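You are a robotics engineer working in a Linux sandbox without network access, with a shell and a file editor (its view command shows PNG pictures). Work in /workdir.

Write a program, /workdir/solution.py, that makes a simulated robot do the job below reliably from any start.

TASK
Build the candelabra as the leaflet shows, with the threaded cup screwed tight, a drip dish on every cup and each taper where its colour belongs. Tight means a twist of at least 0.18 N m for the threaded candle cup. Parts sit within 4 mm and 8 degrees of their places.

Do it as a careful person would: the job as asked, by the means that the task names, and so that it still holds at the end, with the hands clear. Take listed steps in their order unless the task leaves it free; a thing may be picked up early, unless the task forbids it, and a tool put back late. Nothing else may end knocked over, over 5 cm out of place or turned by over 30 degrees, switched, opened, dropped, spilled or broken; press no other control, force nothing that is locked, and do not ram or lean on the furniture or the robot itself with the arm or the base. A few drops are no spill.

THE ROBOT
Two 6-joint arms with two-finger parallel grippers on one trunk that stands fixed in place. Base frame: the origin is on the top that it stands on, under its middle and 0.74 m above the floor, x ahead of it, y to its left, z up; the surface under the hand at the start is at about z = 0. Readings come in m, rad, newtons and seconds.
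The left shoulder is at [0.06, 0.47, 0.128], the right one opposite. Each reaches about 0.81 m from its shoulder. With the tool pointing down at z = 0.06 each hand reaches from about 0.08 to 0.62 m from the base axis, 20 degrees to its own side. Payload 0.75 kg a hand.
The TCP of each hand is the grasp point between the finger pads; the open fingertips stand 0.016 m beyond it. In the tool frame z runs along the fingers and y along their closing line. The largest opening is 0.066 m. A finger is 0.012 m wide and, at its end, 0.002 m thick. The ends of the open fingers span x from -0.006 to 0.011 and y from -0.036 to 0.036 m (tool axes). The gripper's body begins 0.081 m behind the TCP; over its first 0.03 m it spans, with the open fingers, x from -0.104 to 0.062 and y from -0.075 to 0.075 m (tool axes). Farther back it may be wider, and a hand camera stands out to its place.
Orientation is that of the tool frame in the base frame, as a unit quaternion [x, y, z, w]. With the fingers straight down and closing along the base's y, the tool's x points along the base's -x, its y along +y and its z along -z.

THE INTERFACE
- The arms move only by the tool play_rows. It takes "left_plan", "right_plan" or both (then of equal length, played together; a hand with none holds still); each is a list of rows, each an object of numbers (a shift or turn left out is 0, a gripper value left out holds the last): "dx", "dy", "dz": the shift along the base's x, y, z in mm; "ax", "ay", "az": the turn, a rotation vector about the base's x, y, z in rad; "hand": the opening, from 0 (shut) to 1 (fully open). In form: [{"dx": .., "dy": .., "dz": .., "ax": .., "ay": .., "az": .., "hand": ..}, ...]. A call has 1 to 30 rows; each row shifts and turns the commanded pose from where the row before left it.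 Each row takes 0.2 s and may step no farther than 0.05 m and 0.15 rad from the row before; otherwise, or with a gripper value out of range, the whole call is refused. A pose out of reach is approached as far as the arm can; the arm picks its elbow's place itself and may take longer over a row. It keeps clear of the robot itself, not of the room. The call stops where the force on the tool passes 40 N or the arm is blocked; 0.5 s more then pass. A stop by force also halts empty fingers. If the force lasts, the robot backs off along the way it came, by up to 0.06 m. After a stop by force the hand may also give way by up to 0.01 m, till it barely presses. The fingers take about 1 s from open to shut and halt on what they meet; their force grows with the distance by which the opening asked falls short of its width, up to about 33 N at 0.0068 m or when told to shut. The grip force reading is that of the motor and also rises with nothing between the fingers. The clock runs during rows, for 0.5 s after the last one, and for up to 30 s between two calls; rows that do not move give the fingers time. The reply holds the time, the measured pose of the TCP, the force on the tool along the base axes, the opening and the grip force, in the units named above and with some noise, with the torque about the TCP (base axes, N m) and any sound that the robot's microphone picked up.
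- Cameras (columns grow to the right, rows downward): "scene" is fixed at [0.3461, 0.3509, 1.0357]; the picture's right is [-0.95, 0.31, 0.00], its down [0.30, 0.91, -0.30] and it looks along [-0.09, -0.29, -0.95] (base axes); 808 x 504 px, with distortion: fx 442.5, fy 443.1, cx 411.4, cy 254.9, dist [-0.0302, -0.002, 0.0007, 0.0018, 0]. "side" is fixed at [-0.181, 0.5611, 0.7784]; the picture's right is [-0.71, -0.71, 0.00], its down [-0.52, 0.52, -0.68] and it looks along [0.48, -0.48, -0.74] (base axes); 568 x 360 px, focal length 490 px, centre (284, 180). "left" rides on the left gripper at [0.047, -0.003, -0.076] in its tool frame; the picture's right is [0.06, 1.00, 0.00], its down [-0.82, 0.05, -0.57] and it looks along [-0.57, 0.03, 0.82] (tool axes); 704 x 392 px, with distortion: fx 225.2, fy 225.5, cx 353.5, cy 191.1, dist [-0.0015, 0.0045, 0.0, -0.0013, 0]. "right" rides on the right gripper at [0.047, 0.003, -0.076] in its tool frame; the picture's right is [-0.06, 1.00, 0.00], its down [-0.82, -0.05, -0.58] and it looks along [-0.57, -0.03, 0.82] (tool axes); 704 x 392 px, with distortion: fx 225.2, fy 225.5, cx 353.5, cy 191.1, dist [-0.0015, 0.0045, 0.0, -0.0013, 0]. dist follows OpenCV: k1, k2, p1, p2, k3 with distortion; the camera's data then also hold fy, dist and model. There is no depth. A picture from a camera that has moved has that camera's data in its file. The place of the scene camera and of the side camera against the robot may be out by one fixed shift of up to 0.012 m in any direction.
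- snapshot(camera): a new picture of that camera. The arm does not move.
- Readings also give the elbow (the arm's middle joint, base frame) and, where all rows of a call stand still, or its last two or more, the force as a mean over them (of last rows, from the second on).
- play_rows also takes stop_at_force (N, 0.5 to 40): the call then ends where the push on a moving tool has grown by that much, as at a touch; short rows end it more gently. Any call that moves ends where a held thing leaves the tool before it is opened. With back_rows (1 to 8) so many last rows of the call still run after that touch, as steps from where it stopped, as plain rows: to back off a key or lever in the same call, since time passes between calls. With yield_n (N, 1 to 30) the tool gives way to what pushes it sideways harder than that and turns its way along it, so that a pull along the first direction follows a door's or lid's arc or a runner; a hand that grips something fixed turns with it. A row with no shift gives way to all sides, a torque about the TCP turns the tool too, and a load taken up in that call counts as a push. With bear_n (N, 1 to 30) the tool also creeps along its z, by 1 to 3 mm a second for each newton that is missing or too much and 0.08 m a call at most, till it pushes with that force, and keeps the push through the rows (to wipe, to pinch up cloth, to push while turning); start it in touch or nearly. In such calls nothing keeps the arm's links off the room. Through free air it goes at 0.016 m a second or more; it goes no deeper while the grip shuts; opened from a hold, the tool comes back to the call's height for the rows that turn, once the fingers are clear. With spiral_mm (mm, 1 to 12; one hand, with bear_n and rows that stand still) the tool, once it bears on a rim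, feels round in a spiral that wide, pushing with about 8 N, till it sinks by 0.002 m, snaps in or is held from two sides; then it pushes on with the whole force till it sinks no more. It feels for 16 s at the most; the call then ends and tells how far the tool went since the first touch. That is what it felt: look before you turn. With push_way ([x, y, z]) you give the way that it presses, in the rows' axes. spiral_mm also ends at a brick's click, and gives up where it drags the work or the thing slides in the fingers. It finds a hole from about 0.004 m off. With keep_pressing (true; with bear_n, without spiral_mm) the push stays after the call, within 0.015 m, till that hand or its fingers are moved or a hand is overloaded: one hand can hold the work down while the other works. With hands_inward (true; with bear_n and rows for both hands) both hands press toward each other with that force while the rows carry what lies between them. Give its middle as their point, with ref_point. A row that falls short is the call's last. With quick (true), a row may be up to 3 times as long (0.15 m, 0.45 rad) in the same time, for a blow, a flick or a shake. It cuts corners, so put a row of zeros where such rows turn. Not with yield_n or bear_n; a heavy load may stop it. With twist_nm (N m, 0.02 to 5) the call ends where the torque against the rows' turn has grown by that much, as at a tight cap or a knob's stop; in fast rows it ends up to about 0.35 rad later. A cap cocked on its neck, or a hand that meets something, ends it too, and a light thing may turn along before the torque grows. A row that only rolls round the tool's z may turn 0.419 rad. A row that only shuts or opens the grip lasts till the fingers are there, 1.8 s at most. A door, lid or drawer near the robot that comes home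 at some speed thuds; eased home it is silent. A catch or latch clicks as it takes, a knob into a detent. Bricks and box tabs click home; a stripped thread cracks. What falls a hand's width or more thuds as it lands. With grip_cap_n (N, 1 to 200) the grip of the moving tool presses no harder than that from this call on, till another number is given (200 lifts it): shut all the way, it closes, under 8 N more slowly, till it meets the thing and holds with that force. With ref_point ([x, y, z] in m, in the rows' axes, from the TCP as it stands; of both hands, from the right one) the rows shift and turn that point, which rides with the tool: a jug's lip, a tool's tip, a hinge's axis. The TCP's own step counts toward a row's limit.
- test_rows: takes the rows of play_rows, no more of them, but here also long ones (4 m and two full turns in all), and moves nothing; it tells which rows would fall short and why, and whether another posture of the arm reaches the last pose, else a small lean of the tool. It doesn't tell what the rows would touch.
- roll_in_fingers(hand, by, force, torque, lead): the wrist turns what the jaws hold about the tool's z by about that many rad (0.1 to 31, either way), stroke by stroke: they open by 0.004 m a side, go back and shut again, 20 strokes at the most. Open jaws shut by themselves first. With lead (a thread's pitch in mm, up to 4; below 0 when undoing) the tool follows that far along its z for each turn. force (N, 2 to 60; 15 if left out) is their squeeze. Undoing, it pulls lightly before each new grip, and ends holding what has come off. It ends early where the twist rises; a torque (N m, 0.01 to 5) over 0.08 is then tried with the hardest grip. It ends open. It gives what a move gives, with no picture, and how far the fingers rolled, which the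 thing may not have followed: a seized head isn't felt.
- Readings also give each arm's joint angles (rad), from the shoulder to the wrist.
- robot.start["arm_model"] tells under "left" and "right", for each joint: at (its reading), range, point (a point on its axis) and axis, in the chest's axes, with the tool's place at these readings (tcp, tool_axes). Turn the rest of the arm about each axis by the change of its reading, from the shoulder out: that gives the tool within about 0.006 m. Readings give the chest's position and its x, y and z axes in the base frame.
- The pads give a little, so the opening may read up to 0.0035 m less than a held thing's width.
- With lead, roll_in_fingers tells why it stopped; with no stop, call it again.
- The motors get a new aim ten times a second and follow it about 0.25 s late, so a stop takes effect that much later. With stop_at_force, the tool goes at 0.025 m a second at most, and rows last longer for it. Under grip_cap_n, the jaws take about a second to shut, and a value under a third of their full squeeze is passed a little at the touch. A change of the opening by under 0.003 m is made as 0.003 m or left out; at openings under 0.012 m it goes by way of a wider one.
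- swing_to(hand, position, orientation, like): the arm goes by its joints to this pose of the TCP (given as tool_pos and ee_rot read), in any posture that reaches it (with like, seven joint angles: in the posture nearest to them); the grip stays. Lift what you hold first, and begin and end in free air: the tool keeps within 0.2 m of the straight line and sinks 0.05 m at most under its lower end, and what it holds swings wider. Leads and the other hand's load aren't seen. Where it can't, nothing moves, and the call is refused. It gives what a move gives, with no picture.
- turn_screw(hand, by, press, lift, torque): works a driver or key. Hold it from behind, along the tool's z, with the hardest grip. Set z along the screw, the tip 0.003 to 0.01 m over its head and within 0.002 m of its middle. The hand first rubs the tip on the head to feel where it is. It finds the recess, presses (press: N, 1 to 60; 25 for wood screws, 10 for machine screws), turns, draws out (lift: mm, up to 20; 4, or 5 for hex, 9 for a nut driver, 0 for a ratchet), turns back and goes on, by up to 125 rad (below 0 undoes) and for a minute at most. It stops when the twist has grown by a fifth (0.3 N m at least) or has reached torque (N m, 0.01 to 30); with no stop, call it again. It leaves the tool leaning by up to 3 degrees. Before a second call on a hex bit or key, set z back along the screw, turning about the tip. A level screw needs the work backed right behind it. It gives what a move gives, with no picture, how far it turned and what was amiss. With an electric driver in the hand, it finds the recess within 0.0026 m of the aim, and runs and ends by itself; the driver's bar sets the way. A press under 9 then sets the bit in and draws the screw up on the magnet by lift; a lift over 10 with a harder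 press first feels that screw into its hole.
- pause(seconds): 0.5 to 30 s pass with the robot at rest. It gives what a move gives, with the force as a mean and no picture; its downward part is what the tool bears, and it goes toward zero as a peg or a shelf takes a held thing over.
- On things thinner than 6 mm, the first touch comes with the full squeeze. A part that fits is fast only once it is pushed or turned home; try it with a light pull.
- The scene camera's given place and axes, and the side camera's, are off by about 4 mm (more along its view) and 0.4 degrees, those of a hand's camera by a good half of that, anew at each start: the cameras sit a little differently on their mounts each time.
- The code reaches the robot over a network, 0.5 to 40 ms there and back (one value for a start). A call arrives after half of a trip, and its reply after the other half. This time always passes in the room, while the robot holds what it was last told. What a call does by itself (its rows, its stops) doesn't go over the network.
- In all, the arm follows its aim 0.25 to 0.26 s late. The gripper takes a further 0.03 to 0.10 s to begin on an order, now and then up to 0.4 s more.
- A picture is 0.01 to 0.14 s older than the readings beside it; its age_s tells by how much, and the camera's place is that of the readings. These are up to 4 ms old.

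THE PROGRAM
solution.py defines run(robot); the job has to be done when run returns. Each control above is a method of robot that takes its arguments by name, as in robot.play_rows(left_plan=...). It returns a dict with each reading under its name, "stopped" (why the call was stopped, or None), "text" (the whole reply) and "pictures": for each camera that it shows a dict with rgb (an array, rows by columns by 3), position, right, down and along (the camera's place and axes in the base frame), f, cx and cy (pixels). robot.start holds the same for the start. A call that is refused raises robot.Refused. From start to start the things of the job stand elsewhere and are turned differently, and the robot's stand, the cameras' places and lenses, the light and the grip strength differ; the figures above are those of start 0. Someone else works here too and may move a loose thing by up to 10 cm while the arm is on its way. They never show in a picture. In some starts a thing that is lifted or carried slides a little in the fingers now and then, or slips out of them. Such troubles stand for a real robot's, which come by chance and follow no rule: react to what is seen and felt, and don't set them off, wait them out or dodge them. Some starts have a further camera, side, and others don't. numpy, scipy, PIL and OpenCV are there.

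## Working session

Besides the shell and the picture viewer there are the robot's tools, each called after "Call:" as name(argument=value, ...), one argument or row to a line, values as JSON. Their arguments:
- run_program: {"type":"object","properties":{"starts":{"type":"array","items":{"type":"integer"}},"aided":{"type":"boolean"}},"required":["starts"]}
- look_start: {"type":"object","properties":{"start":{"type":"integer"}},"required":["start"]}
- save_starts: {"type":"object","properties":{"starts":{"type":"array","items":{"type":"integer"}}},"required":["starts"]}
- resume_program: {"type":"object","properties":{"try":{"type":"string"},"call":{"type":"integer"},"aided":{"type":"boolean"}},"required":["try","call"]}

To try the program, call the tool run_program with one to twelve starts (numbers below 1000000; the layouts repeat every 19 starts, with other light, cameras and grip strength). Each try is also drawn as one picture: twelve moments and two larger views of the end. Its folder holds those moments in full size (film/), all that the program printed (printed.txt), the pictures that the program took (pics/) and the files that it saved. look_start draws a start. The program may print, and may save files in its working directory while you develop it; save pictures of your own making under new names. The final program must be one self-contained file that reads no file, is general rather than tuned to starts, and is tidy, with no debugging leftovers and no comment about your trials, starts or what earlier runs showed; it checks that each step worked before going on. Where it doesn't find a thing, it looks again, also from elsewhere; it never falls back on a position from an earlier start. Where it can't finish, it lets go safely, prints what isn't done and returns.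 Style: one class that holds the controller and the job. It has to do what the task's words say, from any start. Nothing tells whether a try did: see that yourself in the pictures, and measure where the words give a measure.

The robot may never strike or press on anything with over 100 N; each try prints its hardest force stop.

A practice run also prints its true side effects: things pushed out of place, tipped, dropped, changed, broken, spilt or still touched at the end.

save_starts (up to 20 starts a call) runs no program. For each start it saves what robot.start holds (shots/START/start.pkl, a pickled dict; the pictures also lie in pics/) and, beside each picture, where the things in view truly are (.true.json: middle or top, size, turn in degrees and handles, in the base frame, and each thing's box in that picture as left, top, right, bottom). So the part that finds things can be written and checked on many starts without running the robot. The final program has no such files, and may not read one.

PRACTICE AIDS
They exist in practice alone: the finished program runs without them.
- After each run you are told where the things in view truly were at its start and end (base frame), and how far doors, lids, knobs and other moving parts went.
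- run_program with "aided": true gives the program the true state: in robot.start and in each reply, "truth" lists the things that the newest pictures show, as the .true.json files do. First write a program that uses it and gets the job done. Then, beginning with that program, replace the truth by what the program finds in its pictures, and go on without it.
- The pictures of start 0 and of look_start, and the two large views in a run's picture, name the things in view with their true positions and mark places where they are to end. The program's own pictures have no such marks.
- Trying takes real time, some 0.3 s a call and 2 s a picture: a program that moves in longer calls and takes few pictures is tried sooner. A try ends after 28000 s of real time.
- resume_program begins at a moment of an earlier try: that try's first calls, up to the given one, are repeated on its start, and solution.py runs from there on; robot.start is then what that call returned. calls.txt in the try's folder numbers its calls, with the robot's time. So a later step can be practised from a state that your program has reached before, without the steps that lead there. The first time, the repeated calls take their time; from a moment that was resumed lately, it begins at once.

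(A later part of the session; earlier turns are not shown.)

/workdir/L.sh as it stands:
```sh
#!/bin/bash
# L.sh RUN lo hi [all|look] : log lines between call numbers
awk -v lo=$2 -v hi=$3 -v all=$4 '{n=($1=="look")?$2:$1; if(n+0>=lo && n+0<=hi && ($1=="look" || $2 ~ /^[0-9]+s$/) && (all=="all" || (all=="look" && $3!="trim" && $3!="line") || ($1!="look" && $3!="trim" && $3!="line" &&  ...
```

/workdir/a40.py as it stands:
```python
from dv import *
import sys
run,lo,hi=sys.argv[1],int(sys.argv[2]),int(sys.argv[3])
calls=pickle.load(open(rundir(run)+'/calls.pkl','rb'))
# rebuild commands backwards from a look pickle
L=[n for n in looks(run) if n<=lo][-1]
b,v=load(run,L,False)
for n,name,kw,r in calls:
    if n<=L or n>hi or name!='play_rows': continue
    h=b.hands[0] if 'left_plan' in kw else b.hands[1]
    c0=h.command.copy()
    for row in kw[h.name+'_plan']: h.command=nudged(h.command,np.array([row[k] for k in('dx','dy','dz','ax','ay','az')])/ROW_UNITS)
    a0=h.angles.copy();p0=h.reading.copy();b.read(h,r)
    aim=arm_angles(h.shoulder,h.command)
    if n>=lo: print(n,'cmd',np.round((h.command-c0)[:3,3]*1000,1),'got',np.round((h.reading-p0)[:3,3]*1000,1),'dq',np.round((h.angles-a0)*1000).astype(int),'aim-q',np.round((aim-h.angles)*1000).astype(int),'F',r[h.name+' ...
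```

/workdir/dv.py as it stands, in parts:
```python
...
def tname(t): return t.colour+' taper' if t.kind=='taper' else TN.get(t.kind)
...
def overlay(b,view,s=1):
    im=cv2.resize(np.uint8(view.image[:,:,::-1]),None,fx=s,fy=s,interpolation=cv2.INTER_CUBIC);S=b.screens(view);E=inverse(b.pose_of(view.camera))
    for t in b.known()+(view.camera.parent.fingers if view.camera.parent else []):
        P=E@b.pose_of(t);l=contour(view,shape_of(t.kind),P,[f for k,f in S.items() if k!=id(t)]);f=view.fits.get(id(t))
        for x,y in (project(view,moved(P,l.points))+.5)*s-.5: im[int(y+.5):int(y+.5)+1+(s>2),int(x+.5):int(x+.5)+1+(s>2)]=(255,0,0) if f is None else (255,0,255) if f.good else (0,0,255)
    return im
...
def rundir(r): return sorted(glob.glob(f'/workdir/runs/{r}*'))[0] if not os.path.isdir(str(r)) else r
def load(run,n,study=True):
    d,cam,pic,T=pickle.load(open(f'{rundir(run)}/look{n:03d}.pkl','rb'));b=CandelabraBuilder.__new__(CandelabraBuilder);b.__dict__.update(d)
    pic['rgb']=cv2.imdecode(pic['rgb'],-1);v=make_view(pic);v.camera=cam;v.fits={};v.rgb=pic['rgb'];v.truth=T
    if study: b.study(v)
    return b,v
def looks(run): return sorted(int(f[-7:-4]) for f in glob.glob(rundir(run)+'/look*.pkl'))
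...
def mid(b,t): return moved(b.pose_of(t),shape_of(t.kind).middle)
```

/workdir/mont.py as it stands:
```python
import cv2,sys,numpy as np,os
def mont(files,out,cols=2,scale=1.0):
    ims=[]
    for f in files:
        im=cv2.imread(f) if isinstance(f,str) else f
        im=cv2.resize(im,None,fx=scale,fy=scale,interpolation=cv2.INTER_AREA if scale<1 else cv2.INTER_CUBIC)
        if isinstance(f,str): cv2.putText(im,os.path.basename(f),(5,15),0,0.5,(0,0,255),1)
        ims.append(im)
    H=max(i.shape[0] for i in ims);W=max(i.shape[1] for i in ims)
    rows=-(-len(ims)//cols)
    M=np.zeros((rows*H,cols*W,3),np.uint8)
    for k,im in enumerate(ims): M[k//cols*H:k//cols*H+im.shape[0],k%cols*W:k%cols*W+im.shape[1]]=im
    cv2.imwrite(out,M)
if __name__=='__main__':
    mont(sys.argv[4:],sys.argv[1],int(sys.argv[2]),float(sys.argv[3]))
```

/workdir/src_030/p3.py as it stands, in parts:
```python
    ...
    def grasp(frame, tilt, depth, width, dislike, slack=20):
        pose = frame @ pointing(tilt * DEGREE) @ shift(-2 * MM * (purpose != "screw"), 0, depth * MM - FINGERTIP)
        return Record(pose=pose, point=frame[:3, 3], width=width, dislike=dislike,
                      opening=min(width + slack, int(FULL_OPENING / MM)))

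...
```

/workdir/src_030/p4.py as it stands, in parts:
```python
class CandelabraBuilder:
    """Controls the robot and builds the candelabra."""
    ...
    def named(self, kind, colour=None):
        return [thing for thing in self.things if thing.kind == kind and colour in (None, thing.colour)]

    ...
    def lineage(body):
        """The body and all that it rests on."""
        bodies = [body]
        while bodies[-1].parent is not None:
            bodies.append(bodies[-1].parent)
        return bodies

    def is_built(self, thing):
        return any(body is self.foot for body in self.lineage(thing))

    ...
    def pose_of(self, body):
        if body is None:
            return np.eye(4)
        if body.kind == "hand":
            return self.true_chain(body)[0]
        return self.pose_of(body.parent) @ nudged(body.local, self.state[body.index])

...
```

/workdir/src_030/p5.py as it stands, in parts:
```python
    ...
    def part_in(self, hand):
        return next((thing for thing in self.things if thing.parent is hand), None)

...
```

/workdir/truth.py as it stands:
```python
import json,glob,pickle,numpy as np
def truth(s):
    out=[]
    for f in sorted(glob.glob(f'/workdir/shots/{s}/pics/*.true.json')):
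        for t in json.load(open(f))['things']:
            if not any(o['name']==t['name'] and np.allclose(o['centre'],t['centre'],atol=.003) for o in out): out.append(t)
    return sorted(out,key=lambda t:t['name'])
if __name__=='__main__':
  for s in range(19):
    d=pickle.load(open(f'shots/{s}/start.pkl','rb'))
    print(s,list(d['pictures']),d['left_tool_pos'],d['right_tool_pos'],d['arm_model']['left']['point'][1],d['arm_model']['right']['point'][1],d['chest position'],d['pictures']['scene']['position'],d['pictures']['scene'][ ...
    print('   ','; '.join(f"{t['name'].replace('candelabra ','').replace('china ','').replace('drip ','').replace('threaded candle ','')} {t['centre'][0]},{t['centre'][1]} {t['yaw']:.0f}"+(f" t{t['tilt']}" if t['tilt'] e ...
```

```bash
cd /workdir && ./L.sh 030_start12 395 640 all
```

```text
 look 395 right: lea+77 lon+78 sho+66 cup+86 col+95 dis+86 dis+86 dis+82
395 635s line [-0.5 -0.4 0.2 | -0.7 0.7 0.1]
396 636s down [-0.5 -0.0 -23.9 | 0.0 0.0 0.0]
397 637s down [-0.3 0.6 -18.1 | 0.0 0.0 0.0]
398 638s down [-0.6 0.5 -14.1 | 0.0 0.0 0.0]
399 639s down [-0.6 0.3 -9.1 | 0.0 0.0 0.0]
400 640s down [-0.7 0.4 -7.0 | 0.0 0.0 0.0]
401 641s down [-0.9 0.5 -2.9 | 0.0 0.0 0.0]
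402 642s down [-0.4 0.4 0.4 | 0.0 0.0 0.0]
402 642s lowered 0 [-0.4 0.4 0.4 | -1.0 0.8 0.6]
 look 403 right: lea+77 lon+79 sho+76 cup+80 bea+85 col+96 dis+87 dis+80
403 642s looked 0 [-0.3 0.5 0.3 | -0.1 0.5 0.6]
 look 406 right: lea+85 lon+85 sho+96 cup+82 dis+98 dis+76 dis+88
406 645s left [0.003, 0.266, 0.126]
406 645s CHK
406 645s leg taper right 1 2.93 52.64
 look 408 right: lea!44 foo+79 lon!48 sho+78 cup+80 bea!94 tap+91 tap+73 tap+74 tap+93 dis+98 dis+82
 look 410 right: foo!50 sho+74 cup!67 bea!50 tap+82 MISSING taper
410 653s TROUBLE the taper isn't where it was
410 653s CHK
 look 412 right: lea!51 foo+80 lon+56 sho+88 cup+74 tap+91 tap+73 tap!46 dis+100 dis+89 MISSING taper
 look 414 scene: lea+91 foo+88 lon+84 sho+70 cup+100 bea+92 col+85 tap+92 tap+70 tap+79 tap+100 rac!50 dis+80 dis+85 dis+87 dis+60 dis+87 MISSING taper
 look 415 side: lea+95 foo+81 lon+59 sho+83 cup+77 col+79 tap+82 tap+74 tap+78 tap+91 rac+65 dis+80 dis+69 dis+67 dis+65 dis+64 MISSING taper
 look 418 left: tap+99 tap+86 rac+61
418 673s leg taper right 1 3.24 52.06
 look 422 right: lea!29 foo+100 lon+55 tap+84 tap+90 tap!96 tap+93 tap+98 rac+92 dis+70
 look 424 right: lea!40 foo+100 sho+64 cup+75 tap+84 tap+82 tap!100 tap+74 tap+97 rac+92
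426 694s grip taper 17.00
 look 428 right: lea!36 foo+96 lon+60 tap+84 tap+89 tap!97 tap+96 tap+95 rac+94 dis+93
 look 431 right: lea+92 tap+83 MISSING foot
431 705s TROUBLE the foot isn't where it was
431 705s CHK
 look 432 right: lea+82 tap+82 MISSING foot
 look 435 scene: lea+91 tap+70 tap+81 tap+87 tap+100 rac!51 MISSING foot
 look 436 side: lea+94 tap+74 tap+78 tap+100 tap+91 rac+60 MISSING foot
 look 438 left: lea!38 tap!51 tap!30 tap+94 tap+80 rac+70 MISSING foot
 look 440 left: tap+79 tap+98 tap+55 tap+95 rac+72 MISSING foot
 look 442 left: tap+78 tap+90 rac+90 MISSING foot
 look 444 left: tap!57 tap+74 rac+58 MISSING foot
 look 446 left: lea+67 tap!54 tap+58 tap!38 rac!52
 look 449 right: foo+78 lon+62 sho!28 bea+90 tap+88
451 755s down [1.3 0.5 -6.2 | 0.0 0.0 0.0]
452 756s down [1.4 -0.3 -1.6 | 0.0 0.0 0.0]
453 756s down [1.4 -1.8 -1.5 | 0.0 0.0 0.0]
456 759s CHK
 look 456 right: foo+76 lon+56 sho!35 bea+58 tap+84 dis!32
456 759s leg taper right 1 3.33 52.14
 look 459 right: tap+72 tap+87 tap+86
 look 461 right: tap!33 tap+77 tap+73
463 776s grip taper 16.60
 look 465 right: tap+76 tap+89 tap+80
 look 468 right: lea+96 tap+88 MISSING foot
468 786s TROUBLE the foot isn't where it was
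468 786s CHK
 look 469 right: lea+96 tap+90 MISSING foot
 look 472 scene: lea+90 tap+73 tap+78 tap+80 tap+100 rac!52 MISSING foot
 look 473 side: lea+94 tap+65 tap+74 tap+87 tap+100 rac+59 MISSING foot
 look 475 left: lea!33 tap+93 tap!55 tap!27 tap+76 rac+68 MISSING foot
 look 477 left: tap+88 tap+95 tap+55 tap+86 tap+95 rac+71 MISSING foot
 look 479 left: tap+63 tap+89 rac+83 MISSING foot
 look 481 left: tap+67 tap!73 tap+73 rac!53 MISSING foot
 look 483 left: lea+69 tap!35 tap!55 rac!54
 look 486 right: foo+87 lon+65 sho!42 bea!26 tap+88 dis+75
488 836s down [-0.2 -0.2 -5.3 | 0.0 0.0 0.0]
489 837s down [0.0 -0.1 -1.5 | 0.0 0.0 0.0]
490 838s down [0.2 -0.9 -0.3 | 0.0 0.0 0.0]
493 841s CHK
 look 493 right: foo+86 lon+58 sho!30 bea!33 tap+86 dis+82
493 841s leg taper right 1 2.17 40.03
 look 496 right: lea!44 lon!43 tap+74 tap+72 tap+74 dis+84
 look 498 right: lea+57 lon+67 tap+93 tap+74 tap+82 rac+61
500 856s grip taper 16.90
 look 502 right: lea!54 lon+60 tap+80 tap+74 tap+82 dis+83
 look 504 right: lea+87 lon+83 sho+84 tap+90 dis+93 dis+83
 look 506 right: lea+88 lon+79 sho+87 tap+90 dis+92 dis+84
506 866s line [-0.3 -0.7 -11.4 | -0.2 0.2 -0.2]
507 868s trim [2.3 -1.6 -3.4 | -0.3 0.3 -0.2]
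508 869s trim [0.5 0.1 -1.0 | -0.3 0.4 -0.1]
509 871s trim [0.2 0.2 0.7 | -0.3 0.4 -0.1]
 look 510 right: lea+92 lon+77 sho+83 cup+75 tap+88 dis+100 dis+93 dis+85
510 871s line [0.4 -0.2 0.7 | -0.3 0.3 -0.2]
511 872s down [0.0 -0.2 -23.9 | 0.0 0.0 0.0]
512 873s down [0.8 1.2 -19.2 | 0.0 0.0 0.0]
513 874s down [0.5 0.4 -14.4 | 0.0 0.0 0.0]
514 875s down [0.4 0.8 -8.7 | 0.0 0.0 0.0]
515 876s down [0.3 0.7 -4.0 | 0.0 0.0 0.0]
516 876s down [0.2 0.4 -2.4 | 0.0 0.0 0.0]
517 877s down [-0.0 0.4 -1.3 | 0.0 0.0 0.0]
518 878s down [0.1 0.3 -1.3 | 0.0 0.0 0.0]
518 878s lowered 0 [0.1 0.3 -1.3 | -1.1 0.5 0.3]
 look 519 right: lea+96 lon+74 sho+92 cup+86 tap+87 dis+96 dis+95 dis+85
519 878s looked 0 [-0.2 -0.0 -1.5 | -1.4 0.6 0.2]
 look 522 right: lea+88 sho+88 tap+66 dis+100
522 882s left [-0.17, 0.097, -0.265]
522 882s CHK
522 882s leg taper left 1 1.12 26.56
 look 527 left: tap+92
 look 529 left: tap+93
531 906s grip taper 16.60
 look 533 left: tap+94
 look 535 left: lea+100 sho+82 tap+83 tap+92 tap+94 rac+72 dis+97 dis+98
 look 537 left: lea+100 lon+72 sho+83 tap+85 tap+88 tap+94 tap+93 rac+72 dis+92 dis+97
537 914s line [-0.4 -0.7 -7.0 | 0.1 0.1 -0.2]
538 916s trim [-2.0 -2.4 -1.5 | 0.1 0.2 -0.3]
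539 918s trim [-0.4 -0.9 -0.5 | 0.1 0.1 -0.2]
540 919s trim [-0.3 -0.0 -2.4 | 0.2 0.3 -0.1]
541 921s trim [-0.1 -0.3 1.3 | 0.2 0.2 -0.2]
 look 542 left: lea+100 lon!39 sho+82 tap+94 tap+92 tap+97 tap+92 rac+64 dis+96 dis+93
542 921s line [0.1 0.1 1.2 | 0.2 0.1 -0.1]
543 922s down [0.4 0.1 -22.0 | 0.0 0.0 0.0]
544 923s down [0.6 -0.1 -16.9 | 0.0 0.0 0.0]
545 924s down [0.5 -0.4 -12.6 | 0.0 0.0 0.0]
546 925s down [0.4 -0.6 -6.8 | 0.0 0.0 0.0]
547 926s down [-0.0 -0.0 -6.2 | 0.0 0.0 0.0]
548 926s down [-0.4 0.0 -6.0 | 0.0 0.0 0.0]
549 928s down [-0.5 0.0 -5.8 | 0.0 0.0 0.0]
549 928s lowered 0 [-0.5 0.0 -5.8 | 0.9 1.5 0.5]
 look 550 left: lea+100 lon+76 sho+84 tap+81 tap+95 tap+92 rac+66 dis+91 dis+94 dis+98
550 928s looked 0 [-0.3 0.3 -5.7 | 1.0 1.5 0.5]
 look 552 left: lea+100 sho+86 tap+94 tap+83 tap+91 tap+93 rac+69 dis+94 dis+100
552 929s line [0.7 0.3 -10.9 | 1.7 1.8 0.5]
553 931s trim [-0.3 -0.3 -3.3 | 1.5 1.6 0.3]
554 933s trim [-0.6 0.0 -1.2 | 1.5 1.6 0.3]
555 934s trim [0.1 -0.1 1.9 | 1.4 1.4 0.3]
 look 556 left: lea+100 lon+85 sho+90 tap+96 tap+80 tap+91 tap+92 rac+66 dis+90 dis+96 dis+96
556 934s line [-0.2 -0.3 2.0 | 1.4 1.5 0.3]
557 936s down [0.4 -0.9 -17.5 | 0.0 0.0 0.0]
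558 936s down [-0.4 -0.5 -13.0 | 0.0 0.0 0.0]
559 937s down [-0.2 -0.1 -7.7 | 0.0 0.0 0.0]
560 938s down [-1.1 0.4 -5.9 | 0.0 0.0 0.0]
561 939s down [-1.4 0.6 -5.8 | 0.0 0.0 0.0]
562 940s down [-1.3 0.8 -5.4 | 0.0 0.0 0.0]
563 941s down [-1.7 1.6 -5.4 | 0.0 0.0 0.0]
563 941s lowered 1 [-1.7 1.6 -5.4 | 2.6 3.1 0.7]
 look 564 left: lea+100 lon+82 sho+83 tap+71 tap+92 tap+92 rac+65 dis+88 dis+93 dis+98
564 941s looked 1 [-1.5 1.8 -5.6 | 2.7 3.1 0.8]
 look 566 left: lea+100 lon+65 sho+84 cup+76 tap+100 tap+79 tap+93 tap+92 tap+100 rac+65 dis+88 dis+94 dis+98
566 943s line [2.1 -2.8 6.5 | 1.6 2.1 0.7]
568 946s trim [-1.6 0.9 1.3 | -0.4 -0.3 0.4]
569 948s trim [-0.4 -0.2 6.6 | -0.9 -0.7 0.3]
570 949s trim [-0.1 0.0 -2.8 | -0.6 -0.4 0.4]
571 951s trim [-0.6 0.5 -0.9 | -0.6 -0.4 0.3]
572 952s trim [-0.4 -0.1 1.9 | -0.8 -0.5 0.2]
 look 573 left: lea+100 lon+74 sho+88 tap+90 tap+80 tap+94 tap+76 rac+69 dis+94 dis+99
573 952s line [-0.2 -0.1 2.4 | -0.8 -0.6 0.1]
574 954s trim [0.2 -0.7 1.1 | -0.9 -0.6 0.2]
575 956s trim [-0.1 -0.6 -0.6 | -0.8 -0.6 0.2]
576 957s trim [-0.4 -0.0 -1.6 | -0.7 -0.4 0.2]
 look 577 left: lea+100 lon+61 sho+81 tap+91 tap+87 tap+89 tap+77 rac+67 dis+96 dis+96
577 957s line [-0.1 0.2 -2.2 | -0.7 -0.5 0.2]
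578 959s trim [0.2 0.5 0.5 | -0.8 -0.6 0.2]
579 961s trim [-0.4 0.6 -2.4 | -0.6 -0.4 0.2]
580 962s trim [-0.1 -0.3 5.1 | -1.0 -0.8 0.0]
581 964s trim [0.1 -0.5 -3.7 | -0.8 -0.5 0.2]
582 965s trim [-0.1 -0.0 1.6 | -0.8 -0.7 0.1]
 look 583 left: lea+100 lon+77 sho+80 tap+89 tap+86 tap+97 tap+79 rac+67 dis+94 dis+99
583 965s line [-0.3 -0.3 2.0 | -0.9 -0.7 -0.0]
584 967s trim [0.5 0.2 0.1 | -0.9 -0.7 0.2]
585 968s trim [-0.2 0.2 -2.2 | -0.7 -0.5 0.1]
586 970s trim [0.1 0.2 1.6 | -0.9 -0.7 0.1]
 look 587 left: lea+100 lon!50 sho+82 tap+98 tap+80 tap+93 tap+81 rac+74 dis+95 dis+97
587 970s line [0.3 0.3 1.6 | -0.9 -0.7 0.1]
588 971s down [-0.3 0.5 -16.6 | 0.0 0.0 0.0]
589 972s down [-0.8 -0.0 -8.5 | 0.0 0.0 0.0]
590 973s down [-0.5 -0.2 -6.5 | 0.0 0.0 0.0]
591 974s down [-0.7 -0.2 -6.0 | 0.0 0.0 0.0]
592 975s down [-0.7 0.1 -6.0 | 0.0 0.0 0.0]
593 976s down [-1.2 0.7 -5.9 | 0.0 0.0 0.0]
593 976s lowered 2 [-1.2 0.7 -5.9 | -0.1 0.5 0.2]
 look 594 left: lea+100 lon+63 sho+84 tap+81 tap+92 tap+87 rac+64 dis+90 dis+92 dis+99
594 976s looked 2 [-1.2 0.7 -6.1 | -0.1 0.5 0.2]
 look 596 left: lea+100 lon!54 sho+86 tap+93 tap+88 tap+92 tap+93 rac+65 dis+93 dis+95
596 978s line [1.7 0.5 -1.4 | -0.3 -0.1 0.2]
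597 980s trim [0.1 0.4 -0.2 | -0.5 -0.3 0.1]
 look 598 left: lea+100 lon+57 sho+85 tap+90 tap+80 tap+93 tap+94 rac+67 dis+94 dis+99
598 980s line [0.2 0.4 -0.1 | -0.5 -0.3 0.2]
599 981s down [0.3 0.0 -19.0 | 0.0 0.0 0.0]
600 982s down [0.6 -0.5 -10.1 | 0.0 0.0 0.0]
601 983s down [-0.7 0.2 -6.6 | 0.0 0.0 0.0]
602 984s down [-1.2 0.7 -6.2 | 0.0 0.0 0.0]
603 984s down [-1.5 1.3 -6.0 | 0.0 0.0 0.0]
604 985s down [-1.6 1.2 -5.8 | 0.0 0.0 0.0]
604 985s lowered 3 [-1.6 1.2 -5.8 | 0.3 0.8 0.4]
 look 605 left: lea+100 lon+62 sho+84 tap+78 tap+95 tap+91 rac+65 dis+91 dis+91 dis+96
605 985s looked 3 [-1.5 1.2 -6.1 | 0.4 0.8 0.4]
 look 607 left: lea+100 lon+57 sho+85 tap+82 tap+78 tap+93 tap+89 rac+68 dis+93 dis+99 dis+100
607 987s line [0.7 -1.5 1.8 | -0.3 0.0 0.3]
608 989s trim [-0.9 -0.4 1.6 | -0.4 -0.2 0.3]
609 991s trim [-0.2 -0.7 2.0 | -0.5 -0.3 0.2]
610 992s trim [0.6 0.5 -1.2 | -0.4 -0.3 0.1]
611 994s trim [-0.2 -0.1 3.2 | -0.6 -0.5 0.1]
612 995s trim [-0.2 0.1 -0.9 | -0.5 -0.3 0.1]
 look 613 left: lea+100 lon!52 sho+86 tap+90 tap+85 tap+95 tap+95 rac+68 dis+94 dis+97
613 995s line [-0.1 0.1 -0.9 | -0.6 -0.3 0.1]
614 996s down [0.9 0.1 -20.5 | 0.0 0.0 0.0]
615 997s down [0.6 0.2 -13.7 | 0.0 0.0 0.0]
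616 998s down [0.2 -0.1 -6.8 | 0.0 0.0 0.0]
617 999s down [-0.6 0.7 -6.1 | 0.0 0.0 0.0]
618 1000s down [-0.8 0.9 -6.1 | 0.0 0.0 0.0]
619 1001s down [-1.2 1.0 -5.9 | 0.0 0.0 0.0]
619 1001s lowered 4 [-1.2 1.0 -5.9 | 0.0 0.6 0.4]
 look 620 left: lea+100 lon+74 sho+86 tap+85 tap+95 tap+92 rac+65 dis+89 dis+92 dis+97
620 1001s looked 4 [-0.9 1.0 -6.2 | 0.1 0.6 0.5]
 look 622 left: lea+100 lon!39 sho+87 tap+93 tap+83 tap+93 tap+94 rac+66 dis+93 dis+100
622 1003s line [2.3 -1.0 -1.8 | -0.1 0.2 0.3]
623 1005s trim [0.1 -0.0 1.9 | -0.4 -0.2 0.2]
 look 624 left: lea+100 lon+68 sho+87 tap+93 tap+88 tap+93 tap+93 rac+66 dis+96 dis+100
624 1005s line [0.2 -0.2 2.0 | -0.6 -0.3 0.3]
625 1007s trim [-0.2 -0.2 1.4 | -0.4 -0.3 0.2]
 look 626 left: lea+100 lon+59 sho+84 tap+95 tap+80 tap+94 tap+94 rac+70 dis+95 dis+97
626 1007s line [-0.4 -0.3 1.4 | -0.5 -0.3 0.3]
627 1008s trim [-0.7 0.2 -1.1 | -0.5 -0.2 0.2]
628 1010s trim [-0.1 -0.1 2.2 | -0.6 -0.5 0.2]
629 1012s trim [0.1 0.4 -0.1 | -0.5 -0.4 0.3]
 look 630 left: lea+100 lon!51 sho+86 tap+100 tap+83 tap+96 tap+93 rac+65 dis+95 dis+97
630 1012s line [0.2 0.5 -0.3 | -0.5 -0.4 0.3]
631 1013s trim [-0.1 0.1 -1.0 | -0.5 -0.4 0.3]
 look 632 left: lea+100 lon!52 sho+80 tap+98 tap+90 tap+96 tap+93 rac+68 dis+96 dis+96
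632 1013s line [-0.1 0.2 -1.0 | -0.5 -0.4 0.3]
633 1015s down [-0.1 -0.3 -15.9 | 0.0 0.0 0.0]
634 1016s down [0.1 -0.1 -8.7 | 0.0 0.0 0.0]
635 1016s down [-0.3 -0.1 -6.8 | 0.0 0.0 0.0]
636 1017s down [-0.7 0.2 -6.6 | 0.0 0.0 0.0]
637 1018s down [-1.1 0.8 -6.2 | 0.0 0.0 0.0]
638 1019s down [-1.4 0.8 -6.0 | 0.0 0.0 0.0]
638 1019s lowered 5 [-1.4 0.8 -6.0 | 0.0 0.6 0.6]
 look 639 left: lea+100 lon+74 sho+85 tap+83 tap+96 tap+90 rac+66 dis+90 dis+92 dis+96
639 1019s looked 5 [-1.1 0.7 -6.2 | 0.1 0.5 0.6]
```

```bash
cd /workdir && cat > a50.py <<'E'
from dv import *
import sys
ims=[]
for a in sys.argv[1:]:
    run,n=a.split(':');b,v=load(run,int(n));ims.append(overlay(b,v,1) if v.size[0]==704 else cv2.resize(overlay(b,v,1),(704,392)))
if len(ims)%2: ims.append(ims[0]*0)
cv2.imwrite('v/o.png',np.vstack([np.hstack(ims[i:i+2]) for i in range(0,len(ims),2)]))
E
python a50.py 030_start12:533 030_start12:542 030_start12:550 030_start12:431 030_start12:410 030_start12:468
```

```text
(no output)
```

View /workdir/v/o.png

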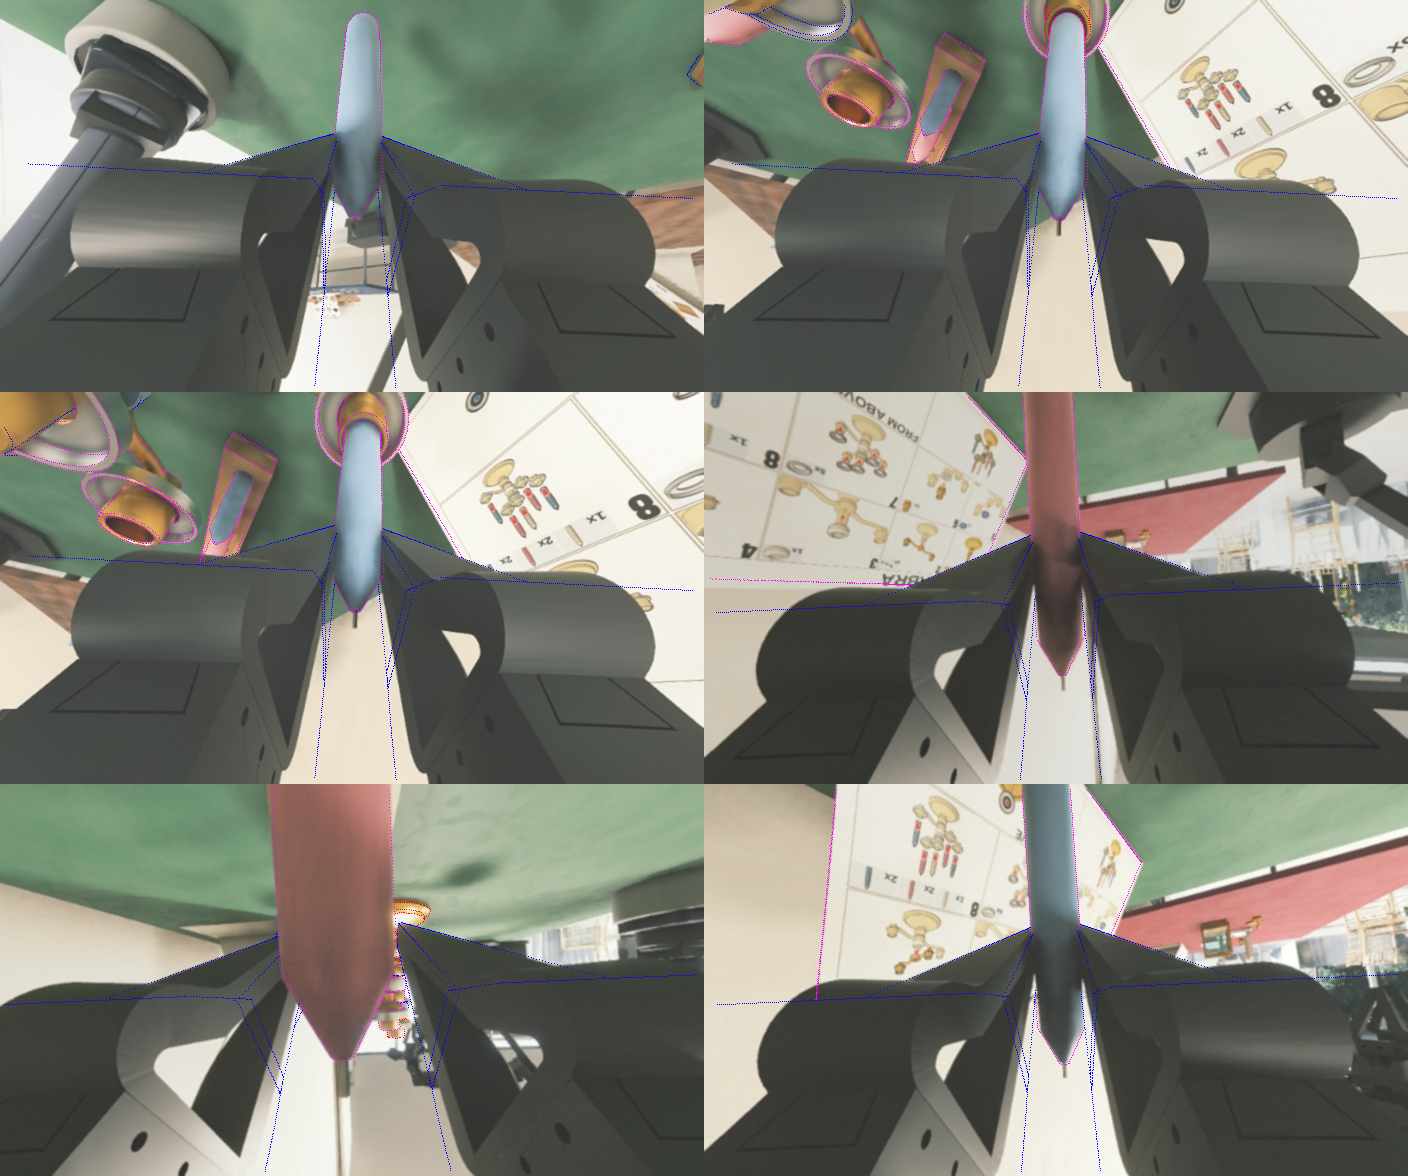

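```bash
cd /workdir && cat > a51.py <<'E'
from dv import *
import sys
for a in sys.argv[1:]:
    run,ns=a.split(':')
    for n in ns.split(','):
        b,v=load(run,int(n));h=v.camera.parent
        T=v.truth
        print(run,n,'gap',round(h.gap*1000,1) if h else '')
        for t in T:
            if 'taper' in t['name'] or 'long' in t['name']: print('    ',t['name'],np.array(t['centre'])*1000,{k:x for k,x in t.items() if k not in('name','centre','box','size','top')})
        for t in b.named('taper')+b.named('long arm'):
            if t.local is not None and (b.lineage(t)[-1].kind=='hand' or b.is_built(t)): print('   est',t.colour,mid(b,t)*1000,b.pose_of(t)[:3,2])
E
python a51.py 030_start12:522,550,564,620 | cut -c1-200
```

```text
030_start12 522 gap 34.9
     long candelabra arm [366.  62. 111.] {'yaw': -168.0, 'tilt': 0, 'foot_top_z': [0.088, 0.134]}
     blue taper [420. -71.  68.] {'yaw': 0.0, 'tilt': 0, 'foot_top_z': [0.008, 0.128]}
     pink taper [282. -78.  60.] {'yaw': 0.0, 'tilt': 0, 'foot_top_z': [0.0, 0.12]}
     pink taper [ 420. -123.   68.] {'yaw': 0.0, 'tilt': 0, 'foot_top_z': [0.008, 0.128]}
     cream taper [366.  61. 242.] {'yaw': 54.0, 'tilt': 0, 'foot_top_z': [0.182, 0.302]}
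     taper block [ 420. -175.   16.] {'yaw': -90.0, 'tilt': 0, 'foot_top_z': [0.0, 0.032]}
   est cream [362.76  64.01 239.66] [-0.    0.01  1.  ]
   est brass [362.34  63.38 110.22] [ 0. -0.  1.]
030_start12 550 gap 16.6
     long candelabra arm [366.  62. 111.] {'yaw': -168.0, 'tilt': 0, 'foot_top_z': [0.088, 0.134]}
     blue taper [420. -71.  68.] {'yaw': 0.0, 'tilt': 0, 'foot_top_z': [0.008, 0.128]}
     blue taper [474.  83. 172.] {'yaw': -178.0, 'tilt': 2, 'foot_top_z': [0.112, 0.233]}
     pink taper [282. -78.  60.] {'yaw': 0.0, 'tilt': 0, 'foot_top_z': [0.0, 0.12]}
     pink taper [ 420. -123.   68.] {'yaw': 0.0, 'tilt': 0, 'foot_top_z': [0.008, 0.128]}
     cream taper [366.  61. 242.] {'yaw': 54.0, 'tilt': 0, 'foot_top_z': [0.182, 0.302]}
   est blue [468.67  87.52 174.82] [-0.02  0.01  1.  ]
   est cream [363.28  63.96 239.69] [-0.    0.01  1.  ]
   est brass [362.3   63.48 110.23] [ 0. -0.  1.]
030_start12 564 gap 16.6
     long candelabra arm [366.  62. 111.] {'yaw': -168.0, 'tilt': 0, 'foot_top_z': [0.088, 0.134]}
     blue taper [420. -71.  68.] {'yaw': 0.0, 'tilt': 0, 'foot_top_z': [0.008, 0.128]}
     blue taper [473.  83. 172.] {'yaw': -178.0, 'tilt': 1, 'foot_top_z': [0.112, 0.232]}
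     pink taper [282. -78.  60.] {'yaw': 0.0, 'tilt': 0, 'foot_top_z': [0.0, 0.12]}
     pink taper [ 420. -123.   68.] {'yaw': 0.0, 'tilt': 0, 'foot_top_z': [0.008, 0.128]}
     cream taper [366.  61. 242.] {'yaw': 54.0, 'tilt': 0, 'foot_top_z': [0.182, 0.302]}
   est blue [468.22  87.75 174.62] [-0.05  0.04  1.  ]
   est cream [363.32  64.13 239.68] [-0.    0.01  1.  ]
   est brass [362.3   63.66 110.22] [ 0. -0.  1.]
030_start12 620 gap 16.6
     long candelabra arm [366.  62. 111.] {'yaw': -168.0, 'tilt': 0, 'foot_top_z': [0.088, 0.134]}
     blue taper [420. -71.  68.] {'yaw': 0.0, 'tilt': 0, 'foot_top_z': [0.008, 0.128]}
     blue taper [475.  81. 172.] {'yaw': -176.0, 'tilt': 5, 'foot_top_z': [0.111, 0.233]}
     pink taper [282. -78.  60.] {'yaw': 0.0, 'tilt': 0, 'foot_top_z': [0.0, 0.12]}
     pink taper [ 420. -123.   68.] {'yaw': 0.0, 'tilt': 0, 'foot_top_z': [0.008, 0.128]}
     cream taper [366.  61. 242.] {'yaw': 54.0, 'tilt': 0, 'foot_top_z': [0.182, 0.302]}
   est blue [470.09  85.52 175.27] [-0.01 -0.    1.  ]
   est cream [363.16  64.09 239.63] [0.   0.01 1.  ]
   est brass [362.16  63.73 110.2 ] [ 0. -0.  1.]
```

```bash
cd /workdir && python a40.py 030_start12 543 549; python a40.py 030_start12 511 518; grep -h lowered runs/030_start3/log.txt | tail -22; grep -h lowered runs/030_start12/log.txt | tail -32 | cut -c1-60
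```

```text
543 cmd [ 0.   0.1 -5. ] got [-0.4  0.  -4.4] dq [ -1  -6  25   0 -19   2] aim-q [ -1 -49   3  -3  -5   7] F [11.4, -8.9, 4.1]
544 cmd [ 0.2  0.1 -5. ] got [-0.1  0.1 -5.1] dq [  0  -5  25   1 -19   2] aim-q [  0 -49   3  -4  -5   9] F [10.2, -7.5, 3.7]
545 cmd [ 0.3 -0.1 -5. ] got [-0.1  0.3 -4.3] dq [  0  -6  25  -1 -20   6] aim-q [  0 -46   0  -5  -4   7] F [10.2, -7.9, 4.6]
546 cmd [ 0.2 -0.2 -5. ] got [ 0.2  0.  -5.8] dq [  0  -2  22  -1 -18   4] aim-q [  0 -47  -1  -5  -3   7] F [9.7, -9.4, 3.4]
547 cmd [ 0.2 -0.3 -5. ] got [-0.1 -0.1 -0.6] dq [  0  -6  13   0 -14   1] aim-q [  0 -43   6  -6  -7   9] F [9.1, -6.5, 5.6]
548 cmd [-0. -0. -5.] got [-0.4  0.3 -0.1] dq [  0  -9  18  -1 -16   8] aim-q [  0 -37  10  -6  -9   4] F [8.8, -7.3, 6.4]
549 cmd [-0.2  0.  -5. ] got [-0.7  0.6 -0.2] dq [  0 -12  23  -1 -20   5] aim-q [  0 -28   9  -6  -7   3] F [8.2, -6.2, 8.9]
511 cmd [ 0.2 -0.1 -5. ] got [ 0.3 -0.1 -2.8] dq [ -1  -8  25   2 -19  -1] aim-q [  1 -58  24   2 -25  -4] F [5.7, 11.9, 4.9]
512 cmd [ 0.  -0.1 -5. ] got [-0.8 -1.5 -4.7] dq [  0 -20  50   0 -31   0] aim-q [  0 -49  10   2 -19  -4] F [6.8, 12.2, 6.0]
513 cmd [ 0.4  0.6 -5. ] got [ 0.4  0.9 -4.8] dq [  0  -2  19   2 -17   0] aim-q [  1 -53  16   1 -23  -5] F [5.8, 11.7, 5.9]
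514 cmd [ 0.3  0.2 -5. ] got [ 0.1 -0.3 -5.7] dq [  0  -8  32  -1 -23   1] aim-q [  0 -52  13   2 -22  -7] F [5.0, 11.9, 5.2]
515 cmd [ 0.2  0.4 -5. ] got [ 0.   0.1 -4.7] dq [  0  -8  30   0 -24  -1] aim-q [  0 -49   9   2 -19  -6] F [6.1, 11.5, 4.4]
516 cmd [ 0.1  0.4 -4. ] got [ 0.   0.1 -1.6] dq [  0  -4  13   1 -11   0] aim-q [  1 -49  15   2 -24  -6] F [5.9, 10.1, 6.1]
517 cmd [ 0.1  0.2 -3. ] got [-0.1 -0.4 -1. ] dq [  0  -8  19   0 -16   1] aim-q [  1 -43  11   2 -19  -7] F [6.2, 11.0, 6.8]
518 cmd [-0.   0.2 -3. ] got [-0.3 -0.3  0. ] dq [  0  -8  17   1 -15  -1] aim-q [  1 -38   9   1 -16  -5] F [5.0, 9.5, 6.8]
305 538s lowered 0 [-0.6 0.6 -0.4 | -0.2 -0.4 0.0]
346 597s lowered 0 [-1.1 0.8 -0.9 | 0.2 0.1 -0.6]
382 639s lowered 0 [0.4 -0.5 -0.8 | -0.2 -0.1 -0.2]
411 676s lowered 0 [-0.4 -0.1 0.4 | -0.1 -0.2 0.8]
457 756s lowered 0 [0.0 -0.0 -0.3 | -1.1 0.4 0.3]
580 970s lowered 0 [-1.2 3.1 -5.5 | 3.4 2.3 -2.0]
605 1001s lowered 1 [-0.7 0.7 -27.5 | 1.1 0.9 -0.3]
609 1004s lowered 2 [-0.0 0.5 -27.0 | 0.5 1.0 -0.4]
619 1015s lowered 3 [-2.1 2.4 -27.7 | 0.1 0.5 -0.8]
637 1035s lowered 4 [-0.7 2.1 -26.8 | -1.2 -0.3 -1.1]
666 1070s lowered 5 [-1.2 0.8 -26.3 | 1.2 1.3 -0.7]
676 1080s lowered 6 [-0.4 -1.1 -27.0 | 0.1 0.9 -0.6]
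685 1089s lowered 7 [-1.0 3.2 -26.2 | 0.9 1.4 -1.0]
696 1100s lowered 8 [-2.6 1.4 -26.7 | -0.4 1.1 -0.8]
711 1117s lowered 9 [-0.0 0.7 -26.4 | -1.7 0.5 -0.7]
728 1136s lowered 10 [-0.9 2.1 -26.7 | 1.0 1.0 -0.4]
744 1154s lowered 11 [-1.4 0.5 -26.7 | 0.7 1.1 -0.4]
757 1167s lowered 12 [0.3 1.7 -26.8 | 0.1 0.9 -0.4]
767 1178s lowered 13 [-2.9 1.9 -27.1 | -0.2 0.9 -0.7]
818 1267s lowered 0 [-1.5 -0.3 -6.2 | -2.1 1.6 0.9]
855 1310s lowered 1 [-2.0 -1.3 -4.1 | -0.3 0.1 -0.6]
875 1337s lowered 0 [-0.4 -0.3 -3.7 | 1.2 -0.4 -0.4]
753 1134s lowered 13 [-1.8 0.6 -5.8 | 1.3 1.3 1.0]
776 1158s lowered 0 [-1.2 0.6 -5.1 | 2.4 2.8 0.8]
798 1182s lowered 1 [-0.4 0.2 -5.2 | 0.1 0.5 -0.0]
821 1207s lowered 2 [-0.8 0.8 -4.4 | 0.7 1.1 0.0]
850 1251s lowered 0 [-0.1 -1.6 -5.6 | -1.0 0.4 0.4]
867 1268s lowered 1 [0.0 -2.9 -5.7 | -2.0 0.8 0.3]
886 1289s lowered 2 [-1.2 -2.2 -6.0 | -1.3 0.5 0.4]
903 1307s lowered 3 [-0.9 -2.1 -5.7 | -1.5 0.5 0.5]
927 1332s lowered 4 [-0.9 -2.8 -5.5 | -2.1 0.6 0.8]
941 1346s lowered 5 [-2.0 -3.0 -5.6 | -1.8 0.5 0.8]
954 1359s lowered 6 [-0.7 -2.5 -5.4 | -2.5 0.6 1.1]
970 1374s lowered 7 [-1.6 -2.5 -5.2 | -2.0 0.7 1.1]
993 1401s lowered 8 [-1.4 -1.7 -5.9 | -2.9 0.1 0.2]
1023 1435s lowered 9 [-0.7 -2.0 -5.5 | -3.4 0.2 -0.1]
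1036 1448s lowered 10 [-1.1 -2.3 -5.3 | -3.7 0.3 0.3]
1062 1475s lowered 11 [-0.6 -1.6 -5.8 | -0.7 0.3 0.2]
1076 1489s lowered 12 [-0.9 -2.6 -5.8 | -0.8 0.5 0.0]
1099 1515s lowered 13 [-1.0 -1.4 -5.8 | -0.7 0.1 -0.4]
1117 1533s lowered 0 [-0.9 -0.4 -6.1 | -3.5 1.6 1.3]
1139 1557s lowered 1 [0.1 -0.1 -6.3 | -0.5 -0.5 0.5]
1154 1573s lowered 2 [-0.5 -1.4 -6.1 | -1.4 -0.5 0.8]
1171 1590s lowered 3 [-0.7 -0.9 -6.4 | -1.1 -0.6 0.9]
1191 1612s lowered 4 [-0.1 -1.1 -5.9 | -1.9 -0.5 1.1]
1205 1627s lowered 5 [-1.3 -0.6 -6.3 | -1.7 -0.7 1.3]
1218 1639s lowered 6 [-0.3 -1.0 -6.1 | -2.2 -0.7 1.1]
1228 1648s lowered 7 [-0.4 -2.0 -6.2 | -3.3 -0.6 1.3]
1244 1664s lowered 8 [-0.7 -0.8 -6.4 | -2.0 -1.2 1.3]
1273 1696s lowered 9 [-0.3 -1.2 -6.2 | -2.6 -0.9 1.6]
1290 1714s lowered 10 [-1.3 -1.4 -6.4 | -2.9 -1.0 2.0]
1307 1731s lowered 11 [-0.7 -1.3 -6.4 | -1.4 0.5 0.9]
1323 1747s lowered 12 [-0.6 -1.0 -6.2 | -1.4 0.7 1.1]
1347 1773s lowered 13 [-1.3 -0.3 -6.5 | -1.1 0.4 1.1]
```

```bash
cd /workdir && cat > a52.py <<'E'
from dv import *
import sys
for run in sys.argv[1:]:
    last=None;k=0
    for n in looks(run):
        if n<400: continue
        d,cam,pic,T=pickle.load(open(f'{rundir(run)}/look{n:03d}.pkl','rb'));b=CandelabraBuilder.__new__(CandelabraBuilder);b.__dict__.update(d)
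        h=cam.parent
        if h is None or b.foot.local is None: continue
        t=b.part_in(h)
        if not t or t.kind!='taper' or not h.grasp.step: continue
        key=(id(0),t.index.start,h.name)
        k=k+1 if key==last else 0;last=key
        if k not in (1,2,3,6,12): continue
        b,v=load(run,n);h=v.camera.parent;t=b.part_in(h);st=h.grasp.step
        tt=[x for x in T if x['name']==tname(t)];hh=[x for x in T if x['name']==tname(st.holder)]
        if not tt or not hh: continue
        m=mid(b,t);x=min(tt,key=lambda x:np.linalg.norm(m-x['centre']))
        err=(m-mid(b,st.holder))-(np.array(x['centre'])-hh[0]['centre'])
        E=b.pose_of(v.camera);s=m-E[:3,3];dist=np.linalg.norm(s);s/=dist;side=np.cross(s,[0,0,1]);side/=np.linalg.norm(side);up=np.cross(side,s)
        print(run[4:],n,t.colour,h.name,st.holder.kind[:4],'tilt',round(np.degrees(np.arccos(-b.pose_of(h)[2,2]))),'dist',round(dist*1000),'err xyz',err*1000,'sight/side/up',np.array([s,side,up])@err*1000,'ttilt',x['tilt'],round(np.degrees(np.arccos(b.pose_of(t)[2,2])),1))
E
python a52.py 030_start2 030_start3 030_start12
```

```text
start2 534 pink left shor tilt 37 dist 116 err xyz [-1.81  4.87  3.55] sight/side/up [-6.19 -0.23 -1.12] ttilt 3 1.0
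start2 539 pink left shor tilt 38 dist 116 err xyz [-2.1   4.59  3.67] sight/side/up [-6.18  0.13 -0.89] ttilt 2 1.1
start2 543 pink left shor tilt 38 dist 116 err xyz [-1.66  4.45  3.88] sight/side/up [-6.1  -0.22 -0.53] ttilt 2 1.0
start2 571 blue left long tilt 22 dist 114 err xyz [2.19 2.86 4.23] sight/side/up [-5.55  0.18 -0.32] ttilt 4 0.5
start2 577 blue left long tilt 22 dist 113 err xyz [2.39 2.92 3.94] sight/side/up [-5.41  0.09 -0.67] ttilt 4 0.4
start2 586 blue left long tilt 23 dist 114 err xyz [ 1.98  0.54 -0.51] sight/side/up [-0.64 -1.21 -1.61] ttilt 6 1.7
start2 606 blue right long tilt 38 dist 111 err xyz [-3.22 -0.72  0.69] sight/side/up [-2.13 -2.35 -1.15] ttilt 1 0.3
start2 612 blue right long tilt 38 dist 111 err xyz [-3.25 -0.56  0.02] sight/side/up [-1.57 -2.46 -1.54] ttilt 1 0.4
start2 618 blue right long tilt 38 dist 111 err xyz [-3.4   0.12 -0.92] sight/side/up [-0.55 -2.95 -1.85] ttilt 1 0.4
start2 634 blue right long tilt 39 dist 111 err xyz [-2.14 -1.91  1.01] sight/side/up [-2.67 -0.82 -1.21] ttilt 2 0.5
start2 652 cream right cup tilt 37 dist 96 err xyz [-1.26 -4.61 -0.46] sight/side/up [-3.58 -1.11 -3.  ] ttilt 3 1.0
start2 658 cream right cup tilt 36 dist 96 err xyz [ 0.1  -4.28 -0.36] sight/side/up [-3.3   0.22 -2.75] ttilt 4 0.2
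start2 663 cream right cup tilt 36 dist 96 err xyz [ 0.06 -4.24 -1.12] sight/side/up [-2.81  0.16 -3.37] ttilt 4 0.1
start2 688 pink right shor tilt 22 dist 101 err xyz [-0.33 -4.75  2.1 ] sight/side/up [-4.66  0.85 -2.15] ttilt 5 0.2
start2 694 pink right shor tilt 21 dist 101 err xyz [-1.05 -4.62  1.73] sight/side/up [-4.4   0.12 -2.46] ttilt 5 0.3
start2 700 pink right shor tilt 21 dist 101 err xyz [-0.73 -4.6   2.38] sight/side/up [-4.82  0.42 -1.97] ttilt 5 0.4
start2 718 pink right shor tilt 20 dist 101 err xyz [-1.24 -4.77  2.39] sight/side/up [-5.   -0.05 -2.23] ttilt 6 1.0
start3 485 blue right long tilt 42 dist 107 err xyz [-1.93 -9.74  1.39] sight/side/up [-8.43  1.63 -5.17] ttilt 11 0.1
start3 515 blue right long tilt 37 dist 108 err xyz [ 5.29 -5.18  1.51] sight/side/up [-6.14  2.32 -3.74] ttilt 2 0.3
start3 539 pink left shor tilt 43 dist 95 err xyz [ 2.02 -3.35  1.99] sight/side/up [ 2.84 -0.51  3.31] ttilt 3 0.9
start3 543 pink left shor tilt 43 dist 95 err xyz [ 1.58 -2.7   2.39] sight/side/up [ 2.01 -0.34  3.36] ttilt 4 0.9
start3 549 pink left shor tilt 44 dist 95 err xyz [ 1.49 -2.76  2.75] sight/side/up [ 1.93 -0.23  3.69] ttilt 4 1.2
start3 560 pink left shor tilt 44 dist 95 err xyz [ 1.62 -2.1   2.84] sight/side/up [ 1.4  -0.62  3.58] ttilt 4 1.3
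start3 589 pink left shor tilt 45 dist 95 err xyz [ 1.19 -3.1   2.86] sight/side/up [2.13 0.18 3.83] ttilt 4 2.0
start3 807 pink right shor tilt 43 dist 106 err xyz [3.28 3.87 1.74] sight/side/up [3.84 1.33 3.5 ] ttilt 4 0.4
start3 810 pink right shor tilt 43 dist 106 err xyz [3.   4.49 2.2 ] sight/side/up [4.08 0.82 4.09] ttilt 4 0.4
start3 819 pink right shor tilt 45 dist 106 err xyz [1.98 3.21 3.11] sight/side/up [2.39 0.42 4.25] ttilt 6 2.0
start3 834 pink right shor tilt 42 dist 106 err xyz [1.01 4.4  3.66] sight/side/up [ 2.55 -0.81  5.16] ttilt 1 1.4
start3 871 cream right cup tilt 21 dist 100 err xyz [-0.57 -2.43  1.95] sight/side/up [-3.12  0.07 -0.55] ttilt 5 0.2
start3 876 cream right cup tilt 20 dist 100 err xyz [-0.9  -4.15  1.99] sight/side/up [-4.3   0.18 -1.88] ttilt 5 0.7
start12 449 pink right shor tilt 50 dist 90 err xyz [ 1.7  -2.74  0.88] sight/side/up [-3.31  0.22 -0.41] ttilt 2 0.6
start12 486 blue right long tilt 48 dist 92 err xyz [ 1.32 -1.88 -1.21] sight/side/up [-1.49  0.64 -2.03] ttilt 3 0.4
start12 506 cream right cup tilt 37 dist 95 err xyz [-1.84 -4.54 -0.08] sight/side/up [-3.96  0.47 -2.85] ttilt 2 0.2
start12 510 cream right cup tilt 38 dist 95 err xyz [-2.64 -4.1  -0.23] sight/side/up [-3.87 -0.42 -2.95] ttilt 2 0.4
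start12 519 cream right cup tilt 39 dist 95 err xyz [-2.36 -3.5  -0.5 ] sight/side/up [-3.21 -0.43 -2.75] ttilt 2 1.6
start12 537 blue left long tilt 23 dist 110 err xyz [-1.11  3.01  3.34] sight/side/up [-4.51 -0.85 -0.62] ttilt 3 0.1
start12 542 blue left long tilt 23 dist 110 err xyz [-1.57  3.31  3.22] sight/side/up [-4.71 -0.64 -1.09] ttilt 3 0.0
start12 550 blue left long tilt 24 dist 110 err xyz [-1.64  3.04  3.59] sight/side/up [-4.92 -0.45 -0.61] ttilt 2 1.6
start12 564 blue left long tilt 26 dist 109 err xyz [-1.08  3.09  3.4 ] sight/side/up [-4.61 -0.96 -0.33] ttilt 1 3.9
start12 594 blue left long tilt 23 dist 110 err xyz [-0.59  3.    3.99] sight/side/up [-4.86 -1.29  0.05] ttilt 5 0.5
start12 839 blue right long tilt 23 dist 109 err xyz [-0.17 -4.01  3.62] sight/side/up [-5.27 -0.16 -1.16] ttilt 4 0.4
start12 844 blue right long tilt 23 dist 109 err xyz [ 0.59 -4.64  3.74] sight/side/up [-5.73  0.6  -1.65] ttilt 4 0.2
start12 851 blue right long tilt 24 dist 108 err xyz [-0.09 -4.23  4.23] sight/side/up [-5.91 -0.02 -0.89] ttilt 4 1.2
start12 860 blue right long tilt 23 dist 108 err xyz [-0.12 -4.69  4.72] sight/side/up [-6.57 -0.08 -1.06] ttilt 3 0.5
start12 889 blue right long tilt 23 dist 108 err xyz [ 0.97 -5.25  4.04] sight/side/up [-6.34  1.   -1.91] ttilt 2 0.9
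```

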